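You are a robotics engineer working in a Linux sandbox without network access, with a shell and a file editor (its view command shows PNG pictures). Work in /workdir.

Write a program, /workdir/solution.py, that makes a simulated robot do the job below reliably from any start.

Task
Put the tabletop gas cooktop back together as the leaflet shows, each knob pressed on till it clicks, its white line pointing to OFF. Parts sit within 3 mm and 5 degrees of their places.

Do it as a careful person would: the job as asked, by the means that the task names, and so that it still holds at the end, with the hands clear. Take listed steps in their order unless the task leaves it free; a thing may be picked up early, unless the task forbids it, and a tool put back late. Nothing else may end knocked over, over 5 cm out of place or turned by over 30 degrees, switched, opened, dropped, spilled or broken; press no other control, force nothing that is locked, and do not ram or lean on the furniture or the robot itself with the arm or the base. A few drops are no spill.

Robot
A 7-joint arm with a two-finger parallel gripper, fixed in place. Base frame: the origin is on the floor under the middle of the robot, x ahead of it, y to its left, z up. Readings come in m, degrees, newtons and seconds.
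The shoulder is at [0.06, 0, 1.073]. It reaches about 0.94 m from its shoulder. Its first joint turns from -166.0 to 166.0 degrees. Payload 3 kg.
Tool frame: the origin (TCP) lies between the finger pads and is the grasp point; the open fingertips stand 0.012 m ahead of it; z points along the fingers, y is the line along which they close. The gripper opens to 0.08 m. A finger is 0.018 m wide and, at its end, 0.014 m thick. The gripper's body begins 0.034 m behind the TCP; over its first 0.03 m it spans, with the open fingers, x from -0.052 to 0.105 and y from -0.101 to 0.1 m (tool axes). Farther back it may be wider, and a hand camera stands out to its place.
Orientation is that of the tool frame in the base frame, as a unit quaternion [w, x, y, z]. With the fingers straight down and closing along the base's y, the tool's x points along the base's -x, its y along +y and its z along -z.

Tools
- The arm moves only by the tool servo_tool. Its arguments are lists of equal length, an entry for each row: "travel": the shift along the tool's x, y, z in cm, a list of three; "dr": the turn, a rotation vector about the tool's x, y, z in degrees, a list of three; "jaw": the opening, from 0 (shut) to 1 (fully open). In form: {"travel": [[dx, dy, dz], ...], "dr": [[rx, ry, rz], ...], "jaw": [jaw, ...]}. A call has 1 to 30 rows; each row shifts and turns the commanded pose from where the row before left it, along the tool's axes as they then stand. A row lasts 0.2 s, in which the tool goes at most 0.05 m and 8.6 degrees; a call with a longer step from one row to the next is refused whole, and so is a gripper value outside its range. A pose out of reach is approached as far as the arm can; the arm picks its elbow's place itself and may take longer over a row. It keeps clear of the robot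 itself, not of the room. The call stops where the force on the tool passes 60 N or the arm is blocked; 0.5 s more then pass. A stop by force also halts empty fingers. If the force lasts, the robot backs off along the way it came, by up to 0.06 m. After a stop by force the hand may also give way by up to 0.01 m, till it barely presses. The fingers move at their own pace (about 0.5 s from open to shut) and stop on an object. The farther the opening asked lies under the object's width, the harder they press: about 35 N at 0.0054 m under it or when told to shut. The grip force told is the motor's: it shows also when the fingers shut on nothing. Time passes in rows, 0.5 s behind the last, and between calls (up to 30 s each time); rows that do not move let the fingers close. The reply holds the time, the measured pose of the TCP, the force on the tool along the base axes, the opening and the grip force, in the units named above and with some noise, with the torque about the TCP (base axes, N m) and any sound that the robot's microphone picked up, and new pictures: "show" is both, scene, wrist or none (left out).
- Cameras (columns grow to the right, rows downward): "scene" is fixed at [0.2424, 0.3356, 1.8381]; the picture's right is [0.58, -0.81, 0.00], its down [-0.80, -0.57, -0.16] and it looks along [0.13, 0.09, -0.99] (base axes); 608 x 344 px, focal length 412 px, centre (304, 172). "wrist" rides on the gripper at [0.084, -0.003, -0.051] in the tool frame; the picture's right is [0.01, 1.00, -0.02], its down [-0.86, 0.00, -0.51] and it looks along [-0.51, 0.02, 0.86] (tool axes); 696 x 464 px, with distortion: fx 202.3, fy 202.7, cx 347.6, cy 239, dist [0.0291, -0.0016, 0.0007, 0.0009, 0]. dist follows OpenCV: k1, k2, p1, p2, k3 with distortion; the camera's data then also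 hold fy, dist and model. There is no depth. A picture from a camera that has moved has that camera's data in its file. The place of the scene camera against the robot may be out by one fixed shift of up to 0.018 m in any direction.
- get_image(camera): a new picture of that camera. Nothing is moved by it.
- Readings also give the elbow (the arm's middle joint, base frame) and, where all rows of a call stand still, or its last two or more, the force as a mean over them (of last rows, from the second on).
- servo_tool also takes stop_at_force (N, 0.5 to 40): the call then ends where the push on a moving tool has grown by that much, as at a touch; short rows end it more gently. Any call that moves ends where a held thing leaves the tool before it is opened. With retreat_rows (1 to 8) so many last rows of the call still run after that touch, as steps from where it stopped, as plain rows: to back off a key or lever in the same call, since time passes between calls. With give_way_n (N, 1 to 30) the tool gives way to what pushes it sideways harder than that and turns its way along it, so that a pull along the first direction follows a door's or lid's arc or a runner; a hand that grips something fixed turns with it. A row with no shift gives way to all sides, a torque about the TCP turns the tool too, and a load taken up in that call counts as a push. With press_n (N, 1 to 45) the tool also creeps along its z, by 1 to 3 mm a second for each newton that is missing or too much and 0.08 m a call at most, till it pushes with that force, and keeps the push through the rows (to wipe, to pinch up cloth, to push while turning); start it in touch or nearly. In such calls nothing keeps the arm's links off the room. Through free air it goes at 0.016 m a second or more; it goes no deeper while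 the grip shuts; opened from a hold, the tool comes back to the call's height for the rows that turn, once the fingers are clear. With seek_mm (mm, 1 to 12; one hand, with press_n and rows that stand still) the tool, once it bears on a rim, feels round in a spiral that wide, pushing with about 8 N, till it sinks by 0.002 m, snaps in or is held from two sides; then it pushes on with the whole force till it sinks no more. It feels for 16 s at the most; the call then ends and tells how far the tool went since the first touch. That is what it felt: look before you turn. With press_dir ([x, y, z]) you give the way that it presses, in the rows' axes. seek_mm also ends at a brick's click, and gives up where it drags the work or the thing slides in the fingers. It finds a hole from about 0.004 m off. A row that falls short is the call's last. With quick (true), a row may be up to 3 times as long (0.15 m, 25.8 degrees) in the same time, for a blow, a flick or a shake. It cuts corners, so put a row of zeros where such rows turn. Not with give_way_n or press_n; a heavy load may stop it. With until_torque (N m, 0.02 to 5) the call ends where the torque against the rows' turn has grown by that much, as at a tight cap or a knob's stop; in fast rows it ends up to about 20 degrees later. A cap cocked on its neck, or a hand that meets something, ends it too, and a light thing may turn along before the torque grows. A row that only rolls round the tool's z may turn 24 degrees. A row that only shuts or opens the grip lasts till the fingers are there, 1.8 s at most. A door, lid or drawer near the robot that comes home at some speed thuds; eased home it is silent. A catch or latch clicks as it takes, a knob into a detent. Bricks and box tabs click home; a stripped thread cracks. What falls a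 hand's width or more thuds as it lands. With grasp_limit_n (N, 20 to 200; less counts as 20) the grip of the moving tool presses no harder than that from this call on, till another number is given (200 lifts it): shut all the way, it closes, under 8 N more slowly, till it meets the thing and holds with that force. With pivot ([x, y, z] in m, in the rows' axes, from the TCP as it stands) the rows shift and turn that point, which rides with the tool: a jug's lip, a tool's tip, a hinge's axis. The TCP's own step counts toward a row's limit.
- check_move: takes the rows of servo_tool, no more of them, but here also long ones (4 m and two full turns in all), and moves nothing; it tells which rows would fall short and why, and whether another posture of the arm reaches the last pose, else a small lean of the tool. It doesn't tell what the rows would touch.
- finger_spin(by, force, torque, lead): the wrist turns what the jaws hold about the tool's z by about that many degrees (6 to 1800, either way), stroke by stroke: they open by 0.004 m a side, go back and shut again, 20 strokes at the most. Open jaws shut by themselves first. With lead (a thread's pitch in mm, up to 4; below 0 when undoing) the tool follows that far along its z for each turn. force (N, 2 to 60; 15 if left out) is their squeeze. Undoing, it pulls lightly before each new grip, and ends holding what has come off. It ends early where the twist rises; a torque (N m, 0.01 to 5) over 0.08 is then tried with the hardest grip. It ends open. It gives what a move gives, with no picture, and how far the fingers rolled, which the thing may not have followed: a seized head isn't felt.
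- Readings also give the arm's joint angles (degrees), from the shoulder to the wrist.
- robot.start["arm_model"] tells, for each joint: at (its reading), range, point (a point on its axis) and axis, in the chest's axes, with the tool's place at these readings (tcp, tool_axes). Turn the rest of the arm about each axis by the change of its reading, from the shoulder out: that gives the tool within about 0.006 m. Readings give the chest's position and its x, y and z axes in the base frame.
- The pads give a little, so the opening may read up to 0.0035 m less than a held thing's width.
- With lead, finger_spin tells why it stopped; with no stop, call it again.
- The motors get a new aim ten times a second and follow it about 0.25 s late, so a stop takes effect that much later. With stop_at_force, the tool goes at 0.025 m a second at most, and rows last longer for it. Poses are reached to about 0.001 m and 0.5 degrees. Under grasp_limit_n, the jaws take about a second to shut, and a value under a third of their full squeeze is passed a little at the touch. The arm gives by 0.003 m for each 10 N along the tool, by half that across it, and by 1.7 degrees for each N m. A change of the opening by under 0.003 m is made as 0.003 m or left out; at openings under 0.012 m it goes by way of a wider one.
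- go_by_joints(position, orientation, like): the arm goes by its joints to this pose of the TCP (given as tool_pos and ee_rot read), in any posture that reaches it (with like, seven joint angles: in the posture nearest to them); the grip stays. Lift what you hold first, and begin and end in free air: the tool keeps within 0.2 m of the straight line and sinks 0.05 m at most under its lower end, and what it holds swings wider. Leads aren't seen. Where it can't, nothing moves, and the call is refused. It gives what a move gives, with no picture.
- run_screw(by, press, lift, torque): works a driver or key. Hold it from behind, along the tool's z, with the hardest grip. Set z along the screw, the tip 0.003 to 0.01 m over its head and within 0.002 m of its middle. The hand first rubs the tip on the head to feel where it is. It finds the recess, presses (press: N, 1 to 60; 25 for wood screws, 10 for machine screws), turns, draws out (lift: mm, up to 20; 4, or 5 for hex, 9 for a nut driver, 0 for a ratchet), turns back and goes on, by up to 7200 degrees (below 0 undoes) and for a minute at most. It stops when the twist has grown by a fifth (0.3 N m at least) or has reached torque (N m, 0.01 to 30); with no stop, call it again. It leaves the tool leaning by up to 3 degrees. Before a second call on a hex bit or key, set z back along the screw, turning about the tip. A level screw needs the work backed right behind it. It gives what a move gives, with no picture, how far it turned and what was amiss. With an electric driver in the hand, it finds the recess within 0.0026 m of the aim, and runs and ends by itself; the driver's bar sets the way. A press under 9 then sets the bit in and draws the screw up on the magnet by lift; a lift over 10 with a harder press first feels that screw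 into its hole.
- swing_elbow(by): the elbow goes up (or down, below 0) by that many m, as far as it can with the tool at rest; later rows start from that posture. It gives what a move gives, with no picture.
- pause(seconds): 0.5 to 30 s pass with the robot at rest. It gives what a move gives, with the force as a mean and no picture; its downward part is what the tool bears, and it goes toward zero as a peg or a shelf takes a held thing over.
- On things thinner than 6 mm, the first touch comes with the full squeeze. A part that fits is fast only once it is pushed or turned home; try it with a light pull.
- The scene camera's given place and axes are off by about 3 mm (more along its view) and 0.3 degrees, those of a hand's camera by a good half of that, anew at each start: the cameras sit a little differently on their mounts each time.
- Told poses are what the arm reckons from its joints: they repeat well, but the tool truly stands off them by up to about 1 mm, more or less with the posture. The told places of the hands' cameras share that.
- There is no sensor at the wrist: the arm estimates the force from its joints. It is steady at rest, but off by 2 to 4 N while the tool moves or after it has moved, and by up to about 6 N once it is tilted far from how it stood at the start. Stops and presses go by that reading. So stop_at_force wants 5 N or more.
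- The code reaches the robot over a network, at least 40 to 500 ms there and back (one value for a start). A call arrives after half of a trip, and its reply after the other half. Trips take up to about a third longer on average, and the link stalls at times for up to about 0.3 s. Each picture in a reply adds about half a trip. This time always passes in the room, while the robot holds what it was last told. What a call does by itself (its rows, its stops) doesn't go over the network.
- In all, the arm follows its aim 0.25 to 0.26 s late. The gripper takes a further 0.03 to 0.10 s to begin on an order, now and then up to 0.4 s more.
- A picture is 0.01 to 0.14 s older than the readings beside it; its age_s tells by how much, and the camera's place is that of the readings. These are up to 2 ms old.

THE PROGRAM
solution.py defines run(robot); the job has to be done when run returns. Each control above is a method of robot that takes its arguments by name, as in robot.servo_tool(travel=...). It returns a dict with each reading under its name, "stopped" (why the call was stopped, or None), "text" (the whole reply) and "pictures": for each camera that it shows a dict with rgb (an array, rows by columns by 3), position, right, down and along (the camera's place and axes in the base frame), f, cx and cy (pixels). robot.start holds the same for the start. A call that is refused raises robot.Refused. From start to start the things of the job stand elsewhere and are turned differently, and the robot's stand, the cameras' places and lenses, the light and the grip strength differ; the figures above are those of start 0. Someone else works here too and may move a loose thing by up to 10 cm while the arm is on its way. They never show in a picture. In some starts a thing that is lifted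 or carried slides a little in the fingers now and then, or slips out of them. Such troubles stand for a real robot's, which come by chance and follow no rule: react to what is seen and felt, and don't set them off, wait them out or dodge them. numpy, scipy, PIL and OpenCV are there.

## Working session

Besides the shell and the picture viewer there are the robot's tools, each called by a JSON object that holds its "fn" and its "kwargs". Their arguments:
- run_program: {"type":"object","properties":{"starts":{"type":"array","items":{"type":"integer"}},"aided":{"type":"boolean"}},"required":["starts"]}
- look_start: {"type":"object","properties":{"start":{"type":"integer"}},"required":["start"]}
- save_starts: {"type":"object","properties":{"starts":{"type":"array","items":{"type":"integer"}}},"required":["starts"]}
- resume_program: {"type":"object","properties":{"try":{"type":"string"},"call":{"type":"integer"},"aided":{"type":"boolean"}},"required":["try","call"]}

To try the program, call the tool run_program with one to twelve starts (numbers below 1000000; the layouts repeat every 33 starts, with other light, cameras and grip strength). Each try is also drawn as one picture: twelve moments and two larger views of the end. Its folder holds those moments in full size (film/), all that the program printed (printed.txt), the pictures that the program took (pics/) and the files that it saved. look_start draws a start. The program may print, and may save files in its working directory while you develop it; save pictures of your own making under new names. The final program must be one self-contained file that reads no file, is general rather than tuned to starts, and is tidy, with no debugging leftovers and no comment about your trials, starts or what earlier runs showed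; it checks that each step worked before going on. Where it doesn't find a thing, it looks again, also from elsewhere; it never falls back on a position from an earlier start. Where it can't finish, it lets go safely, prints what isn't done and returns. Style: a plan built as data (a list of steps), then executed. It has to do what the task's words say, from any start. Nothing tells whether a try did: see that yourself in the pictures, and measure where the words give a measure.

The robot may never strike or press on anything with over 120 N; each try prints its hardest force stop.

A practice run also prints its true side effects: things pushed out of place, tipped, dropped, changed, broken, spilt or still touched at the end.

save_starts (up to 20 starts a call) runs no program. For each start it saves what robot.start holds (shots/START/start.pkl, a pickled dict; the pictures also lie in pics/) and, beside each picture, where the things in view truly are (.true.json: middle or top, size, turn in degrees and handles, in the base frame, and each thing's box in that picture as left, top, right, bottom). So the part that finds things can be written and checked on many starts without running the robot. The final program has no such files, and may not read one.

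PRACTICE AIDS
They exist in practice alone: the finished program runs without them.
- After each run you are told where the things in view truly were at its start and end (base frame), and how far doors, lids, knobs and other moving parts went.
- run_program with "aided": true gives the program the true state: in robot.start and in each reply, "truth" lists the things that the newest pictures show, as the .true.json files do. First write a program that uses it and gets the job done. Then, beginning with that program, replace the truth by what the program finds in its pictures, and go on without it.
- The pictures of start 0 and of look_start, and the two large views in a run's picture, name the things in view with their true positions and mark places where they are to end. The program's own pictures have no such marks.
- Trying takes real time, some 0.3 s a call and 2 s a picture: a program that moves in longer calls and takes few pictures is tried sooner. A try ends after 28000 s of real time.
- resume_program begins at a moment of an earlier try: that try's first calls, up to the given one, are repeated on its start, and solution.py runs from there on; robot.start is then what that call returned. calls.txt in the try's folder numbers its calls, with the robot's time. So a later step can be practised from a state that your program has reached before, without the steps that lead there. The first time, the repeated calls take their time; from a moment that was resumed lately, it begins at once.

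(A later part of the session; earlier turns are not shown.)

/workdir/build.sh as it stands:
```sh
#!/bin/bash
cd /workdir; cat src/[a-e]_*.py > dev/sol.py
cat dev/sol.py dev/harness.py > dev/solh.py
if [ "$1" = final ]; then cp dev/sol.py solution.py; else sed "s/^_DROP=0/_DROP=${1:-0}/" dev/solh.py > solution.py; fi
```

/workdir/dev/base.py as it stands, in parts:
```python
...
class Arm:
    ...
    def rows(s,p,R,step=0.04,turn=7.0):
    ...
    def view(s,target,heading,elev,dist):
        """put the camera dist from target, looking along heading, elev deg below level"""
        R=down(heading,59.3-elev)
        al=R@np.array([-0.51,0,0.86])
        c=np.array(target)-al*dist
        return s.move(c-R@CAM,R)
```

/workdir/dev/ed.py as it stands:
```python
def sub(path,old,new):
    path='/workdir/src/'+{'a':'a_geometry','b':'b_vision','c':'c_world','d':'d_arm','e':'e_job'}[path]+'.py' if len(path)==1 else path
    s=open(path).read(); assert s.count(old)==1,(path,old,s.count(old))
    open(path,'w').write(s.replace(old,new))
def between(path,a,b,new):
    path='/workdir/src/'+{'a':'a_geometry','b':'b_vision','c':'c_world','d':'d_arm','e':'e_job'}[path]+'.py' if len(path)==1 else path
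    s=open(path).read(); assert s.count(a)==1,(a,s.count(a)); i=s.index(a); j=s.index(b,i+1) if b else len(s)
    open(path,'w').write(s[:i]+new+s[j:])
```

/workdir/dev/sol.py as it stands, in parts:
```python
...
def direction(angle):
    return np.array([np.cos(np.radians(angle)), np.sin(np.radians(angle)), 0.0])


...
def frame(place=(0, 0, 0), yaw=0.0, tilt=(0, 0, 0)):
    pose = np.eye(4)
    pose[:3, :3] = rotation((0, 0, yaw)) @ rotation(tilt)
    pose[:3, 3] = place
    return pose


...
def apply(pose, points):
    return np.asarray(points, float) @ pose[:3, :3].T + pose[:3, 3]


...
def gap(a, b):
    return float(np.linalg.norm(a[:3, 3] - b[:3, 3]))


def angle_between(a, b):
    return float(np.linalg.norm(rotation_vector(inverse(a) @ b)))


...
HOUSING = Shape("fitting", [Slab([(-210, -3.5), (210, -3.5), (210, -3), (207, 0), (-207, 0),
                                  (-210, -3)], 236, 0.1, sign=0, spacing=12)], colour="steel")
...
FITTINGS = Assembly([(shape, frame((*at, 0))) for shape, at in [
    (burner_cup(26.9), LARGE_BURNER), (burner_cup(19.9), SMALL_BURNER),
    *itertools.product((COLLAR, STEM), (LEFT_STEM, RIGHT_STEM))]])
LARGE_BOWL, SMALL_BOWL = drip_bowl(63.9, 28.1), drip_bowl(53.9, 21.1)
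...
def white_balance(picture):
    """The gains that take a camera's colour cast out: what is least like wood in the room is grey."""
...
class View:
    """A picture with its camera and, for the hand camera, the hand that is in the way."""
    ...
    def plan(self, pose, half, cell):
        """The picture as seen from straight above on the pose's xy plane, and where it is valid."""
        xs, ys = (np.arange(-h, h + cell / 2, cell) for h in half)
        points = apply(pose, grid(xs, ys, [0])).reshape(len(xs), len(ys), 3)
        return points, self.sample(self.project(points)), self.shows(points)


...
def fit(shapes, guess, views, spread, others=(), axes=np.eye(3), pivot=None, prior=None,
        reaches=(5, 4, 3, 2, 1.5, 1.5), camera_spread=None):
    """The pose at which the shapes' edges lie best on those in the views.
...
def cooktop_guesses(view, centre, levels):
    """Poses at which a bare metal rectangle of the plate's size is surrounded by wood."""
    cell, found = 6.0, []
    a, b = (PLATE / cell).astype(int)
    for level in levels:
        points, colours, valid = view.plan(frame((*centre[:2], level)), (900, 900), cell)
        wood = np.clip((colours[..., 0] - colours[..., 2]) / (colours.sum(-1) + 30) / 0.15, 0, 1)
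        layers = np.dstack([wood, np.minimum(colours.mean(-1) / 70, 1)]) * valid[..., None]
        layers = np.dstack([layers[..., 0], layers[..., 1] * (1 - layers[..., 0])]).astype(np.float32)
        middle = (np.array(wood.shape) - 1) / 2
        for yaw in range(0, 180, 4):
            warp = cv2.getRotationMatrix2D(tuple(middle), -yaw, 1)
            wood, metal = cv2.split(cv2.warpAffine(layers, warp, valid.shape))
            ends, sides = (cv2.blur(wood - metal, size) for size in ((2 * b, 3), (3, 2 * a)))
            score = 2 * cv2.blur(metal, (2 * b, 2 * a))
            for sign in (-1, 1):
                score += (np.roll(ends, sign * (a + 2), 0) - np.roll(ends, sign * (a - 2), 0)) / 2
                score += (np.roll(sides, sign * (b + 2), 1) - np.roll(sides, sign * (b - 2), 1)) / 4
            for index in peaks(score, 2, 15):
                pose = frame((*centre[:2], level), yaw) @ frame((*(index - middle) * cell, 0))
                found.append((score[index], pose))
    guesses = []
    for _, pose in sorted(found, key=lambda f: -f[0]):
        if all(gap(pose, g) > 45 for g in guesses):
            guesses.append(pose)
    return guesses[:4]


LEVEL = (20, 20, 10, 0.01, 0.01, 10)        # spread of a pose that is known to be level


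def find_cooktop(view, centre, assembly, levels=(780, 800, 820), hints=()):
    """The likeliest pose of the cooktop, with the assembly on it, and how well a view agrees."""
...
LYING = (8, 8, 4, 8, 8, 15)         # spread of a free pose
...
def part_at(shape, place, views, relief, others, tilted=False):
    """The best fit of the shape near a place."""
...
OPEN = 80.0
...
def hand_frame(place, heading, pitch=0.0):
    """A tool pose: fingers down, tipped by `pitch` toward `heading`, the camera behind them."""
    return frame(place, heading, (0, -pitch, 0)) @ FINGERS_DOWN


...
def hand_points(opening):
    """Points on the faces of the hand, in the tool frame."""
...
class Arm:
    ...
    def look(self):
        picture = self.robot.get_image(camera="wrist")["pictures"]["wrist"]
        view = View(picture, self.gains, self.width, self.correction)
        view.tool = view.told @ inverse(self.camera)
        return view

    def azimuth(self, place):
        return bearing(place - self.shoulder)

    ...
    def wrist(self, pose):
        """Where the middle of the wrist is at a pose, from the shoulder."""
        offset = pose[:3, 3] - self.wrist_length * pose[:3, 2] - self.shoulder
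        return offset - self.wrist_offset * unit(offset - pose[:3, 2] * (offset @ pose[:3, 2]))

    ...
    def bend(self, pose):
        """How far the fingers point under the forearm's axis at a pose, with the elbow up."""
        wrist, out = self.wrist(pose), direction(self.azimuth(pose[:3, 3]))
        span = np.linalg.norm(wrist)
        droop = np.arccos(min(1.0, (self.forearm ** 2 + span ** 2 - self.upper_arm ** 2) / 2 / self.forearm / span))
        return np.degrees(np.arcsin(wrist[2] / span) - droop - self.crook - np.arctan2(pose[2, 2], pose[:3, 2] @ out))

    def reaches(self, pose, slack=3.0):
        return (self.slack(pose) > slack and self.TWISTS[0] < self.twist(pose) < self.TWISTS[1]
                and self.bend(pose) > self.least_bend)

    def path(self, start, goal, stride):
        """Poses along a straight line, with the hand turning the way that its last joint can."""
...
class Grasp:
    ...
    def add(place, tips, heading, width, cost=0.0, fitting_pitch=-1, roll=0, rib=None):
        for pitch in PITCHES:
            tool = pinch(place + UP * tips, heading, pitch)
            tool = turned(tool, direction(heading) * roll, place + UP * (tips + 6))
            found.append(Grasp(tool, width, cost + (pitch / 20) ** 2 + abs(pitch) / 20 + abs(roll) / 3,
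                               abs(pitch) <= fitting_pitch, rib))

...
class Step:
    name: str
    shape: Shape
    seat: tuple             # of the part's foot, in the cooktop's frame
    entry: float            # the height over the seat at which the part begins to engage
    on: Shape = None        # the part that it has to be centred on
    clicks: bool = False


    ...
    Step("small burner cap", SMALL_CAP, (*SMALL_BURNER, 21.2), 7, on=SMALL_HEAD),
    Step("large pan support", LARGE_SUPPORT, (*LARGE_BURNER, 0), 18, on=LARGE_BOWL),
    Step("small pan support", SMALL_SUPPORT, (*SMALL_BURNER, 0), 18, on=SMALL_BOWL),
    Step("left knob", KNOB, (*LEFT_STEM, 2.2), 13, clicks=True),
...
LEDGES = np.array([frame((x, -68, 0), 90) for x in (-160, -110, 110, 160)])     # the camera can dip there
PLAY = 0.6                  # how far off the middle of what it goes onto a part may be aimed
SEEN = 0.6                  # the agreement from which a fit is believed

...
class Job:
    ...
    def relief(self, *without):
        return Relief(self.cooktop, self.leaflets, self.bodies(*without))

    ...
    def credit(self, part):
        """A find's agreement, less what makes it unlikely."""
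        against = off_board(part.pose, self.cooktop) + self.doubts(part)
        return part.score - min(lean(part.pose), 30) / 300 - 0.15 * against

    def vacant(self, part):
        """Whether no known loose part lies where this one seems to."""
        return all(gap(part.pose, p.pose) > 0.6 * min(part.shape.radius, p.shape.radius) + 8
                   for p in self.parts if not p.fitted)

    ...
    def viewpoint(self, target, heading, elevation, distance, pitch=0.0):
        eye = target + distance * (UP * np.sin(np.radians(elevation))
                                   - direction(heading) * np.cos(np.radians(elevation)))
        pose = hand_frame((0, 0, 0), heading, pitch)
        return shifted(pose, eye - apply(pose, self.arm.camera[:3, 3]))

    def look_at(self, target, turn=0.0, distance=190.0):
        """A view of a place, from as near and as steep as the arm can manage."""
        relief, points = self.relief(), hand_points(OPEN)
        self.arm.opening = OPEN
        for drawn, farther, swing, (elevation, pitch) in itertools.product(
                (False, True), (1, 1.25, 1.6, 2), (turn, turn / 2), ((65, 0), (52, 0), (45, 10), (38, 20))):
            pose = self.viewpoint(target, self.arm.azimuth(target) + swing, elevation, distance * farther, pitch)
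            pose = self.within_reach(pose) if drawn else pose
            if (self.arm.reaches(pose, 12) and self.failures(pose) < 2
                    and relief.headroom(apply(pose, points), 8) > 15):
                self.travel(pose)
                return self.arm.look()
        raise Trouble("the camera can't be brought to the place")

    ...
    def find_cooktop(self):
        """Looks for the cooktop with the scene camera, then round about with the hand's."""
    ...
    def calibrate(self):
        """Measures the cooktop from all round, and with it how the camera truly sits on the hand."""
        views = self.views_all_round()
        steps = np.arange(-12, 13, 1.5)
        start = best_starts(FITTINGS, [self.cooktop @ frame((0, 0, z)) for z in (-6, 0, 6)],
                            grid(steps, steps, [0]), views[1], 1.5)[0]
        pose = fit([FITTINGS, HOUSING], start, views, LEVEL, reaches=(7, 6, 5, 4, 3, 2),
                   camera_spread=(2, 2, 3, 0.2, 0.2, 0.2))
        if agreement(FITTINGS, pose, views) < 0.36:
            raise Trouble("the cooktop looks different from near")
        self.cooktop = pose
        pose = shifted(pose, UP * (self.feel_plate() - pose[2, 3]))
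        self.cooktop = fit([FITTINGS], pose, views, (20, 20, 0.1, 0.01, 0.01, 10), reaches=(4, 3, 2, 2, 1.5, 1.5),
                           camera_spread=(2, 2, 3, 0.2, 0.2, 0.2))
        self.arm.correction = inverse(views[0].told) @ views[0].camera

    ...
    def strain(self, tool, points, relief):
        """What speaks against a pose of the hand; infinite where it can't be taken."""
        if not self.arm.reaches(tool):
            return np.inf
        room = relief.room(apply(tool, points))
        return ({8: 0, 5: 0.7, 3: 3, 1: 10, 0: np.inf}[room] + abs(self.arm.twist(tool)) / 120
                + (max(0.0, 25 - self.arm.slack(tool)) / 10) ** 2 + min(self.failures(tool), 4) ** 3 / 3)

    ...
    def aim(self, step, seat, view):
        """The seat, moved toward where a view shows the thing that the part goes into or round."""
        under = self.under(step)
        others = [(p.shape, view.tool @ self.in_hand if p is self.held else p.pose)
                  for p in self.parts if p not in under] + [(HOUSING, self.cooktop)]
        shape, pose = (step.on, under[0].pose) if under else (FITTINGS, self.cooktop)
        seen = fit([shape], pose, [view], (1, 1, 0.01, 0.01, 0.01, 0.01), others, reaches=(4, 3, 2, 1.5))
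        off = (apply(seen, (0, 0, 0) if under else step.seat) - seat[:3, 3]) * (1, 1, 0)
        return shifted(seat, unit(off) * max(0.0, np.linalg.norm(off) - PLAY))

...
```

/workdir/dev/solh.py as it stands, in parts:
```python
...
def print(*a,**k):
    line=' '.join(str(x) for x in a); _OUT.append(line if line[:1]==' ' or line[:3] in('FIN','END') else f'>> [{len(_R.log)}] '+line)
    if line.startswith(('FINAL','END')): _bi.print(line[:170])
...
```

```bash
cd /workdir && python - <<'E'
import sys; sys.path.insert(0,'dev')
from ed import *
sub('e','''    on: Shape = None        # the part that it has to be centred on
''','''    on: Shape = None        # the part that it has to be centred on, if not the cooktop's own fitting
    play: float = 0.6       # how far off the middle of that it may be aimed
''')
sub('e','''18, on=LARGE_BOWL),''','''18, on=LARGE_BOWL, play=1.5),''')
sub('e','''18, on=SMALL_BOWL),''','''18, on=SMALL_BOWL, play=1.5),''')
sub('e','''PLAY = 0.6                  # how far off the middle of what it goes onto a part may be aimed
''','')
sub('e','np.linalg.norm(off) - PLAY)','np.linalg.norm(off) - step.play)')
E
./build.sh; awk 'length>110 {print FILENAME":"FNR": "length": "$0}' src/*.py; grep -B12 -A8 '\[244\]' runs/048_start408/trace.txt | cut -c1-210; grep -B5 -A5 '\[255\]' runs/048_start411/trace.txt | cut -c1-210
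```

```text
src/b_vision.py:109: 111:     rows, outside, inside = rows[keep], apply(pose, beside[keep]), apply(pose, (3 * starts - 2 * beside)[keep])
src/b_vision.py:298: 111:     """The pose of the leaflet behind the cooktop or, where views don't show it, the worst that it may have."""
src/c_world.py:87: 117:         return np.log((colours[..., :2].mean(-1) + 25) / (colours[..., 2] + 25)) - 0.3 * np.log(colours[..., 2] + 25)
src/c_world.py:182: 111:     twin = fit([shape], pose @ frame(2 * shape.hub, tilt=(180, 0, 0)), views, LYING, others, reaches=(4, 3, 2))
src/d_arm.py:25: 111:         found.append(points[(np.isclose(points, high) | np.isclose(points, low) & (True, True, False)).any(1)])
src/d_arm.py:96: 116:         droop = np.arccos(min(1.0, (self.forearm ** 2 + span ** 2 - self.upper_arm ** 2) / 2 / self.forearm / span))
src/d_arm.py:97: 118:         return np.degrees(np.arcsin(wrist[2] / span) - droop - self.crook - np.arctan2(pose[2, 2], pose[:3, 2] @ out))
src/d_arm.py:110: 111:         count = int(max(gap(start, goal) / stride, np.hypot(turn, np.linalg.norm(goal_tilt - tilt)) / 7.5)) + 1
src/e_job.py:176: 111:                 if not any(p.shape is shape and self.credit(p) > SEEN + 0.1 and self.vacant(p) for p in found):
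src/e_job.py:254: 113:             pose = self.viewpoint(target, self.arm.azimuth(target) + swing, elevation, distance * farther, pitch)
src/e_job.py:268: 111:         score, pose = find_cooktop(View(picture, white_balance(picture)), arm.shoulder + (300, 0, 0), FITTINGS)
src/e_job.py:274: 114:             score, pose = find_cooktop(arm.look(), arm.shoulder + direction(azimuth) * 650, FITTINGS, hints=hints)
src/e_job.py:302: 114:         self.cooktop = fit([FITTINGS], pose, views, (20, 20, 0.1, 0.01, 0.01, 10), reaches=(4, 3, 2, 2, 1.5, 1.5),
src/e_job.py:345: 114:                 best = max(best, part_at(part.shape, place, views, relief, others, tilted), key=lambda p: p.score)
src/e_job.py:410: 115:         free.sort(key=lambda s: np.linalg.norm(s - self.arm.shoulder) + 0.3 * np.linalg.norm(s - part.pose[:3, 3]))
src/e_job.py:463: 112:         tool = min((part.pose @ frame(yaw=yaw) @ grasp.tool for yaw in (0, 180)),     # a knob's ends look alike
src/e_job.py:556: 111:                 cost += min(15, *(self.strain(hand_frame(hub, top + 90 + 90 * side, 40 * side), points, relief)
src/e_job.py:654: 111:             return fit(shapes, start, views, (5, 5, 0.01, 0.01, 0.01, 2), others, reaches=(8, 6, 4, 3, 2, 1.5))
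  [207 t=298 cpu=0.4] choose_grasp w=33 cost 6.2 fits=False at [ 1.4  0.4 27.9] twist -28 tilt 30 slack 21
  [211 t=304 cpu=0.1] measure cooktop knob True 0.89 at [-430.5   81.9  -50.4] yaw -103 lean 0.1 ERR [-0.3  0.2  0.9] tilt 0.1/0 dyaw 1.1
  [216 t=310 cpu=0.1] check_hold w=33.3 score 0.96 d=[-1.1 -0.4  0.1] r=[-0.3 -0.1  0.2] ERR [1.1 1.3 0.9] tilt 0.4/0 dyaw 1.1 at [-430.8   83.   -25.4] yaw -103 lean 0.4
  [220 t=317 cpu=0.2] check_hold w=33.3 score 0.66 d=[ 0.6 -0.2 -0.5] r=[ 0.2 -0.  -0.1] ERR [ 0.  -0.1  0.8] tilt 0.5/1 dyaw 1.5 at [-159.9 -170.5  -25.4] yaw -90 lean 0.5
  [222] release at [-160.5 -169.5  -50. ] yaw -90 lean 0.0 F [-0.1, -1.2, -0.6]
  [228 t=328 cpu=0.1] measure cooktop knob True 0.94 at [-160.4 -169.8  -50.4] yaw -91 lean 0.1 ERR [ 0.1 -0.2  0.9] tilt 0.1/0 dyaw 0.0
  [228 t=328 cpu=0.8] choose_grasp w=13 cost 0.0 fits=True at [ 0.   0.  24.5] twist 74 tilt 0 slack 279
  [231 t=333 cpu=0.1] measure cooktop knob True 0.94 at [-160.7 -169.5  -50.5] yaw -92 lean 0.3 ERR [0.1 0.2 0.7] tilt 0.3/0 dyaw -0.4
  [236 t=339 cpu=0.1] check_hold w=12.6 score 0.96 d=[-0.1 -0.1 -0.4] r=[-0.  -0.  -0.1] ERR [0.4 0.3 0.2] tilt 0.4/0 dyaw -0.4 at [-160.5 -169.2  -26.1] yaw -92 lean 0.4
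  [239 t=344 cpu=0.1] check_hold w=12.6 score 0.95 d=[-0.7  0.   0.8] r=[-0.1  0.   0. ] ERR [-0.2 -0.2 -0.4] tilt 0.2/0 dyaw 0.4 at [-44.7 -87.8  36.4] yaw -0 lean 0.2
  [241 t=345 cpu=0.1] check_hold w=12.6 score 0.83 d=[-0.7  0.1  0.4] r=[-0.1 -0.1 -0.1] ERR [-0.8 -0.8 -0.4] tilt 0.3/0 dyaw 0.4 at [-44.8 -88.6  19.4] yaw -0 lean 0.3
  [241 t=345 cpu=0.0] aim goal [ 0. -0.] off [-0.3 -0.7 17.6] twist 178 slack 223
      [244] ## servo_tool {'press_n': 10, 'seek_mm': 3} ['the tool went since the first touch: [-0.0007, -0.0015, -0.0108]', 'stopped in row 3: it sank and bears again, or is held from two sides; the commanded 
      [251] ## servo_tool {} ['heard: snap'] [-3.2, -6.0, 26.2] 0.0126
  [252 t=360 cpu=0.0] press_home 42.1:-1 38.3:-1 27.5:1 27.5:-0 25.1:1 25.1:1 24.9:8 24.9:14 24.8:21 24.2:26* 24.2:-0
  [252] release at [-44.9 -89.3   1. ] yaw 0 lean 0.1 F [0.5, 1.2, -0.1]
  [258 t=370 cpu=0.2] seen_cooktop 1 views [-0.  0.] yaw 0.00
  [258 t=370 cpu=0.0] sits left knob True 0.93 off [ 0.4 -0.1  0. ] ERR [ 0.7 -0.6  1.5] tilt 0.0/0 dyaw 0.0
  [261 t=375 cpu=0.1] measure cooktop knob True 0.90 at [ 415.4 -101.5  -50.3] yaw -166 lean 0.1 ERR [ 0.4 -0.1  0.9] tilt 0.1/0 dyaw -0.1
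  [261 t=375 cpu=0.6] choose_grasp w=13 cost 0.0 fits=True at [ 0.   0.  24.5] twist 52 tilt 0 slack 80
  [264 t=379 cpu=0.1] measure cooktop knob True 0.92 at [ 415.4 -101.5  -50.2] yaw -166 lean 0.1 ERR [ 0.3 -0.2  1.1] tilt 0.1/0 dyaw -0.3
  [242 t=360 cpu=0.1] measure cooktop knob True 0.95 at [ 120.5 -180.3  -50.1] yaw -180 lean 0.2 ERR [-0.1  0.7  0.5] tilt 0.2/0 dyaw 0.0
  [247 t=366 cpu=0.1] check_hold w=12.0 score 0.93 d=[-0.2  0.1 -0.1] r=[ 0.2 -0.   0.1] ERR [-0.2  0.6  0.4] tilt 0.0/0 dyaw 0.1 at [ 120.5 -180.5  -25.2] yaw -180 lean 0.0
  [250 t=373 cpu=0.1] check_hold w=12.0 score 0.93 d=[-0.5  0.1  0.6] r=[-0.2 -0.1 -0. ] ERR [-0.5 -0.2  0. ] tilt 0.3/0 dyaw 0.2 at [-44.4 -88.   36.4] yaw -1 lean 0.3
  [252 t=375 cpu=0.1] check_hold w=12.0 score 0.86 d=[-0.6  0.1  0.4] r=[-0.2 -0.1 -0.1] ERR [-1.7 -0.6 -0.9] tilt 0.2/0 dyaw -0.2 at [-44.3 -88.4  19.5] yaw 0 lean 0.1
  [252 t=375 cpu=0.0] aim goal [ 0.2 -0.1] off [ 0.3 -0.8 17. ] twist 172 slack 244
      [255] ## servo_tool {'press_n': 10, 'seek_mm': 3} ['the tool went since the first touch: [-0.0006, -0.0017, -0.0105]', 'stopped in row 3: it sank and bears again, or is held from two sides; the commanded 
      [263] ## servo_tool {} ['heard: snap'] [-4.8, -9.1, 30.3] 0.012
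  [264 t=393 cpu=0.0] press_home 42.8:-0 38.4:-0 27.8:0 27.6:0 25.3:0 25.4:-1 25.2:5 25.2:12 25.1:19 25.0:26 24.0:30* 24.0:-1
  [264] release at [-44.3 -89.4   1.1] yaw 0 lean 0.1 F [2.4, 0.2, -0.7]
  [270 t=403 cpu=0.2] seen_cooktop 1 views [-0. -0.] yaw 0.00
  [270 t=403 cpu=0.0] sits left knob True 0.75 off [ 0.4 -0.9 -0. ] ERR [-1.3  0.2  0.8] tilt 0.0/0 dyaw -0.2
```

```bash
cd /workdir && python - <<'E'
import sys; sys.path.insert(0,'dev')
from ed import *
sub('b','''    rows, outside, inside = rows[keep], apply(pose, beside[keep]), apply(pose, (3 * starts - 2 * beside)[keep])
''','''    rows, starts, beside = rows[keep], starts[keep], beside[keep]
    outside, inside = apply(pose, beside), apply(pose, 3 * starts - 2 * beside)
''')
sub('b','''"""The pose of the leaflet behind the cooktop or, where views don't show it, the worst that it may have."""''','''"""The leaflet's pose behind the cooktop or, where views don't show it, the worst that it may have."""''')
sub('c','''        return np.log((colours[..., :2].mean(-1) + 25) / (colours[..., 2] + 25)) - 0.3 * np.log(colours[..., 2] + 25)
''','''        return np.log(colours[..., :2].mean(-1) + 25) - 1.3 * np.log(colours[..., 2] + 25)
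''')
sub('c','''    twin = fit([shape], pose @ frame(2 * shape.hub, tilt=(180, 0, 0)), views, LYING, others, reaches=(4, 3, 2))
    up, down = sorted((pose, twin), key=lean)
''','''    twin = pose @ frame(2 * shape.hub, tilt=(180, 0, 0))
    up, down = sorted((pose, fit([shape], twin, views, LYING, others, reaches=(4, 3, 2))), key=lean)
''')
sub('d','''        found.append(points[(np.isclose(points, high) | np.isclose(points, low) & (True, True, False)).any(1)])
''','''        on_face = np.isclose(points, high) | np.isclose(points, low) & (True, True, False)
        found.append(points[on_face.any(1)])
''')
between('d','        span = np.linalg.norm(wrist)\n','    def reaches(','''        span = np.linalg.norm(wrist)
        cosine = (self.forearm ** 2 + span ** 2 - self.upper_arm ** 2) / (2 * self.forearm * span)
        slope = np.arcsin(wrist[2] / span) - np.arccos(min(1.0, cosine)) - self.crook
        return np.degrees(slope - np.arctan2(pose[2, 2], pose[:3, 2] @ out))

''')
sub('d','''        count = int(max(gap(start, goal) / stride, np.hypot(turn, np.linalg.norm(goal_tilt - tilt)) / 7.5)) + 1
''','''        angle = np.hypot(turn, np.linalg.norm(goal_tilt - tilt))
        count = int(max(gap(start, goal) / stride, angle / 7.5)) + 1
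''')
sub('e','''                if not any(p.shape is shape and self.credit(p) > SEEN + 0.1 and self.vacant(p) for p in found):
                    found += [part_at(shape, place, [view], relief, others, tilted) for place, view in spots]
''','''                if any(p.shape is shape and self.credit(p) > SEEN + 0.1 and self.vacant(p) for p in found):
                    break
                found += [part_at(shape, place, [view], relief, others, tilted) for place, view in spots]
''')
sub('e','''        relief, points = self.relief(), hand_points(OPEN)
        self.arm.opening = OPEN
''','''        relief, points, outward = self.relief(), hand_points(OPEN), self.arm.azimuth(target)
        self.arm.opening = OPEN
''')
sub('e','self.viewpoint(target, self.arm.azimuth(target) + swing,','self.viewpoint(target, outward + swing,')
sub('e','''        score, pose = find_cooktop(View(picture, white_balance(picture)), arm.shoulder + (300, 0, 0), FITTINGS)
''','''        scene = View(picture, white_balance(picture))
        score, pose = find_cooktop(scene, arm.shoulder + (300, 0, 0), FITTINGS)
''')
sub('e','''            score, pose = find_cooktop(arm.look(), arm.shoulder + direction(azimuth) * 650, FITTINGS, hints=hints)
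''','''            ahead = arm.shoulder + direction(azimuth) * 650
            score, pose = find_cooktop(arm.look(), ahead, FITTINGS, hints=hints)
''')
sub('e','''        pose = fit([FITTINGS, HOUSING], start, views, LEVEL, reaches=(7, 6, 5, 4, 3, 2),
                   camera_spread=(2, 2, 3, 0.2, 0.2, 0.2))
''','''        pose = fit([FITTINGS, HOUSING], start, views, LEVEL, reaches=(7, 6, 5, 4, 3, 2), camera_spread=MOUNT)
''')
sub('e','''        self.cooktop = fit([FITTINGS], pose, views, (20, 20, 0.1, 0.01, 0.01, 10), reaches=(4, 3, 2, 2, 1.5, 1.5),
                           camera_spread=(2, 2, 3, 0.2, 0.2, 0.2))
''','''        self.cooktop = fit([FITTINGS], pose, views, (20, 20, 0.1, 0.01, 0.01, 10),
                           reaches=(4, 3, 2, 2, 1.5, 1.5), camera_spread=MOUNT)
''')
sub('b','''# spread of a pose that is known to be level
''','''# spread of a pose that is known to be level
MOUNT = (2, 2, 3, 0.2, 0.2, 0.2)            # and of the hand camera's on its bracket
''')
sub('e','''                best = max(best, part_at(part.shape, place, views, relief, others, tilted), key=lambda p: p.score)
''','''                found = part_at(part.shape, place, views, relief, others, tilted)
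                best = max(best, found, key=lambda p: p.score)
''')
sub('e','''        free.sort(key=lambda s: np.linalg.norm(s - self.arm.shoulder) + 0.3 * np.linalg.norm(s - part.pose[:3, 3]))
''','''        free.sort(key=lambda s: np.linalg.norm(s - [self.arm.shoulder, part.pose[:3, 3]], axis=1) @ (1, 0.3))
''')
sub('e','''        tool = min((part.pose @ frame(yaw=yaw) @ grasp.tool for yaw in (0, 180)),     # a knob's ends look alike
                   key=lambda pose: angle_between(pose, arm.aim))
''','''        ends = [part.pose @ frame(yaw=yaw) @ grasp.tool for yaw in (0, 180)]    # a knob's look alike
        tool = min(ends, key=lambda pose: angle_between(pose, arm.aim))
''')
sub('e','''                cost += min(15, *(self.strain(hand_frame(hub, top + 90 + 90 * side, 40 * side), points, relief)
                                  for side in (-1, 1)))
''','''                tools = hand_frame(hub, top, -40), hand_frame(hub, top + 180, 40)
                cost += min(15, *(self.strain(tool, points, relief) for tool in tools))
''')
sub('e','''            return fit(shapes, start, views, (5, 5, 0.01, 0.01, 0.01, 2), others, reaches=(8, 6, 4, 3, 2, 1.5))
''','''            return fit(shapes, start, views, (5, 5, 0.01, 0.01, 0.01, 2), others,
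                       reaches=(8, 6, 4, 3, 2, 1.5))
''')
sub('e',"    # a knob's look alike","    # those of a knob look alike")
E
./build.sh; awk 'length>110 {print FILENAME":"FNR": "length": "$0}' src/*.py; python - <<'E'
import ast,re,collections
s=open('/workdir/dev/sol.py').read(); t=ast.parse(s)
names=set()
for n in ast.walk(t):
    if isinstance(n,(ast.FunctionDef,ast.ClassDef)): names.add(n.name)
    if isinstance(n,ast.Name) and isinstance(n.ctx,ast.Store): names.add(n.id)
    if isinstance(n,ast.Attribute) and isinstance(n.ctx,ast.Store): names.add(n.attr)
    if isinstance(n,ast.arg): names.add(n.arg)
c=collections.Counter(re.findall(r'\w+',s))
print([n for n in names if c[n]<2])
for f in ast.walk(t):
    if isinstance(f,ast.FunctionDef):
        st={n.id for n in ast.walk(f) if isinstance(n,ast.Name) and isinstance(n.ctx,ast.Store)}|{a.arg for a in f.args.args}
        ld={n.id for n in ast.walk(f) if isinstance(n,ast.Name) and isinstance(n.ctx,ast.Load)}
        if st-ld-{'_','self'}: print(f.name,st-ld)
E
```

```text
['run']
cooktop_guesses {'points', '_'}
```

```bash
cd /workdir && python - <<'E'
import sys; sys.path.insert(0,'dev')
from ed import *
sub('b','        points, colours, valid = view.plan(frame((*centre[:2], level)), (900, 900), cell)','        _, colours, valid = view.plan(frame((*centre[:2], level)), (900, 900), cell)')
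E
./build.sh; rm -rf dev/src_v8; cp -r src dev/src_v8; df -h /workdir | tail -1
```

```text
/dev/vda        252G  6.4G   75G   8% /
```

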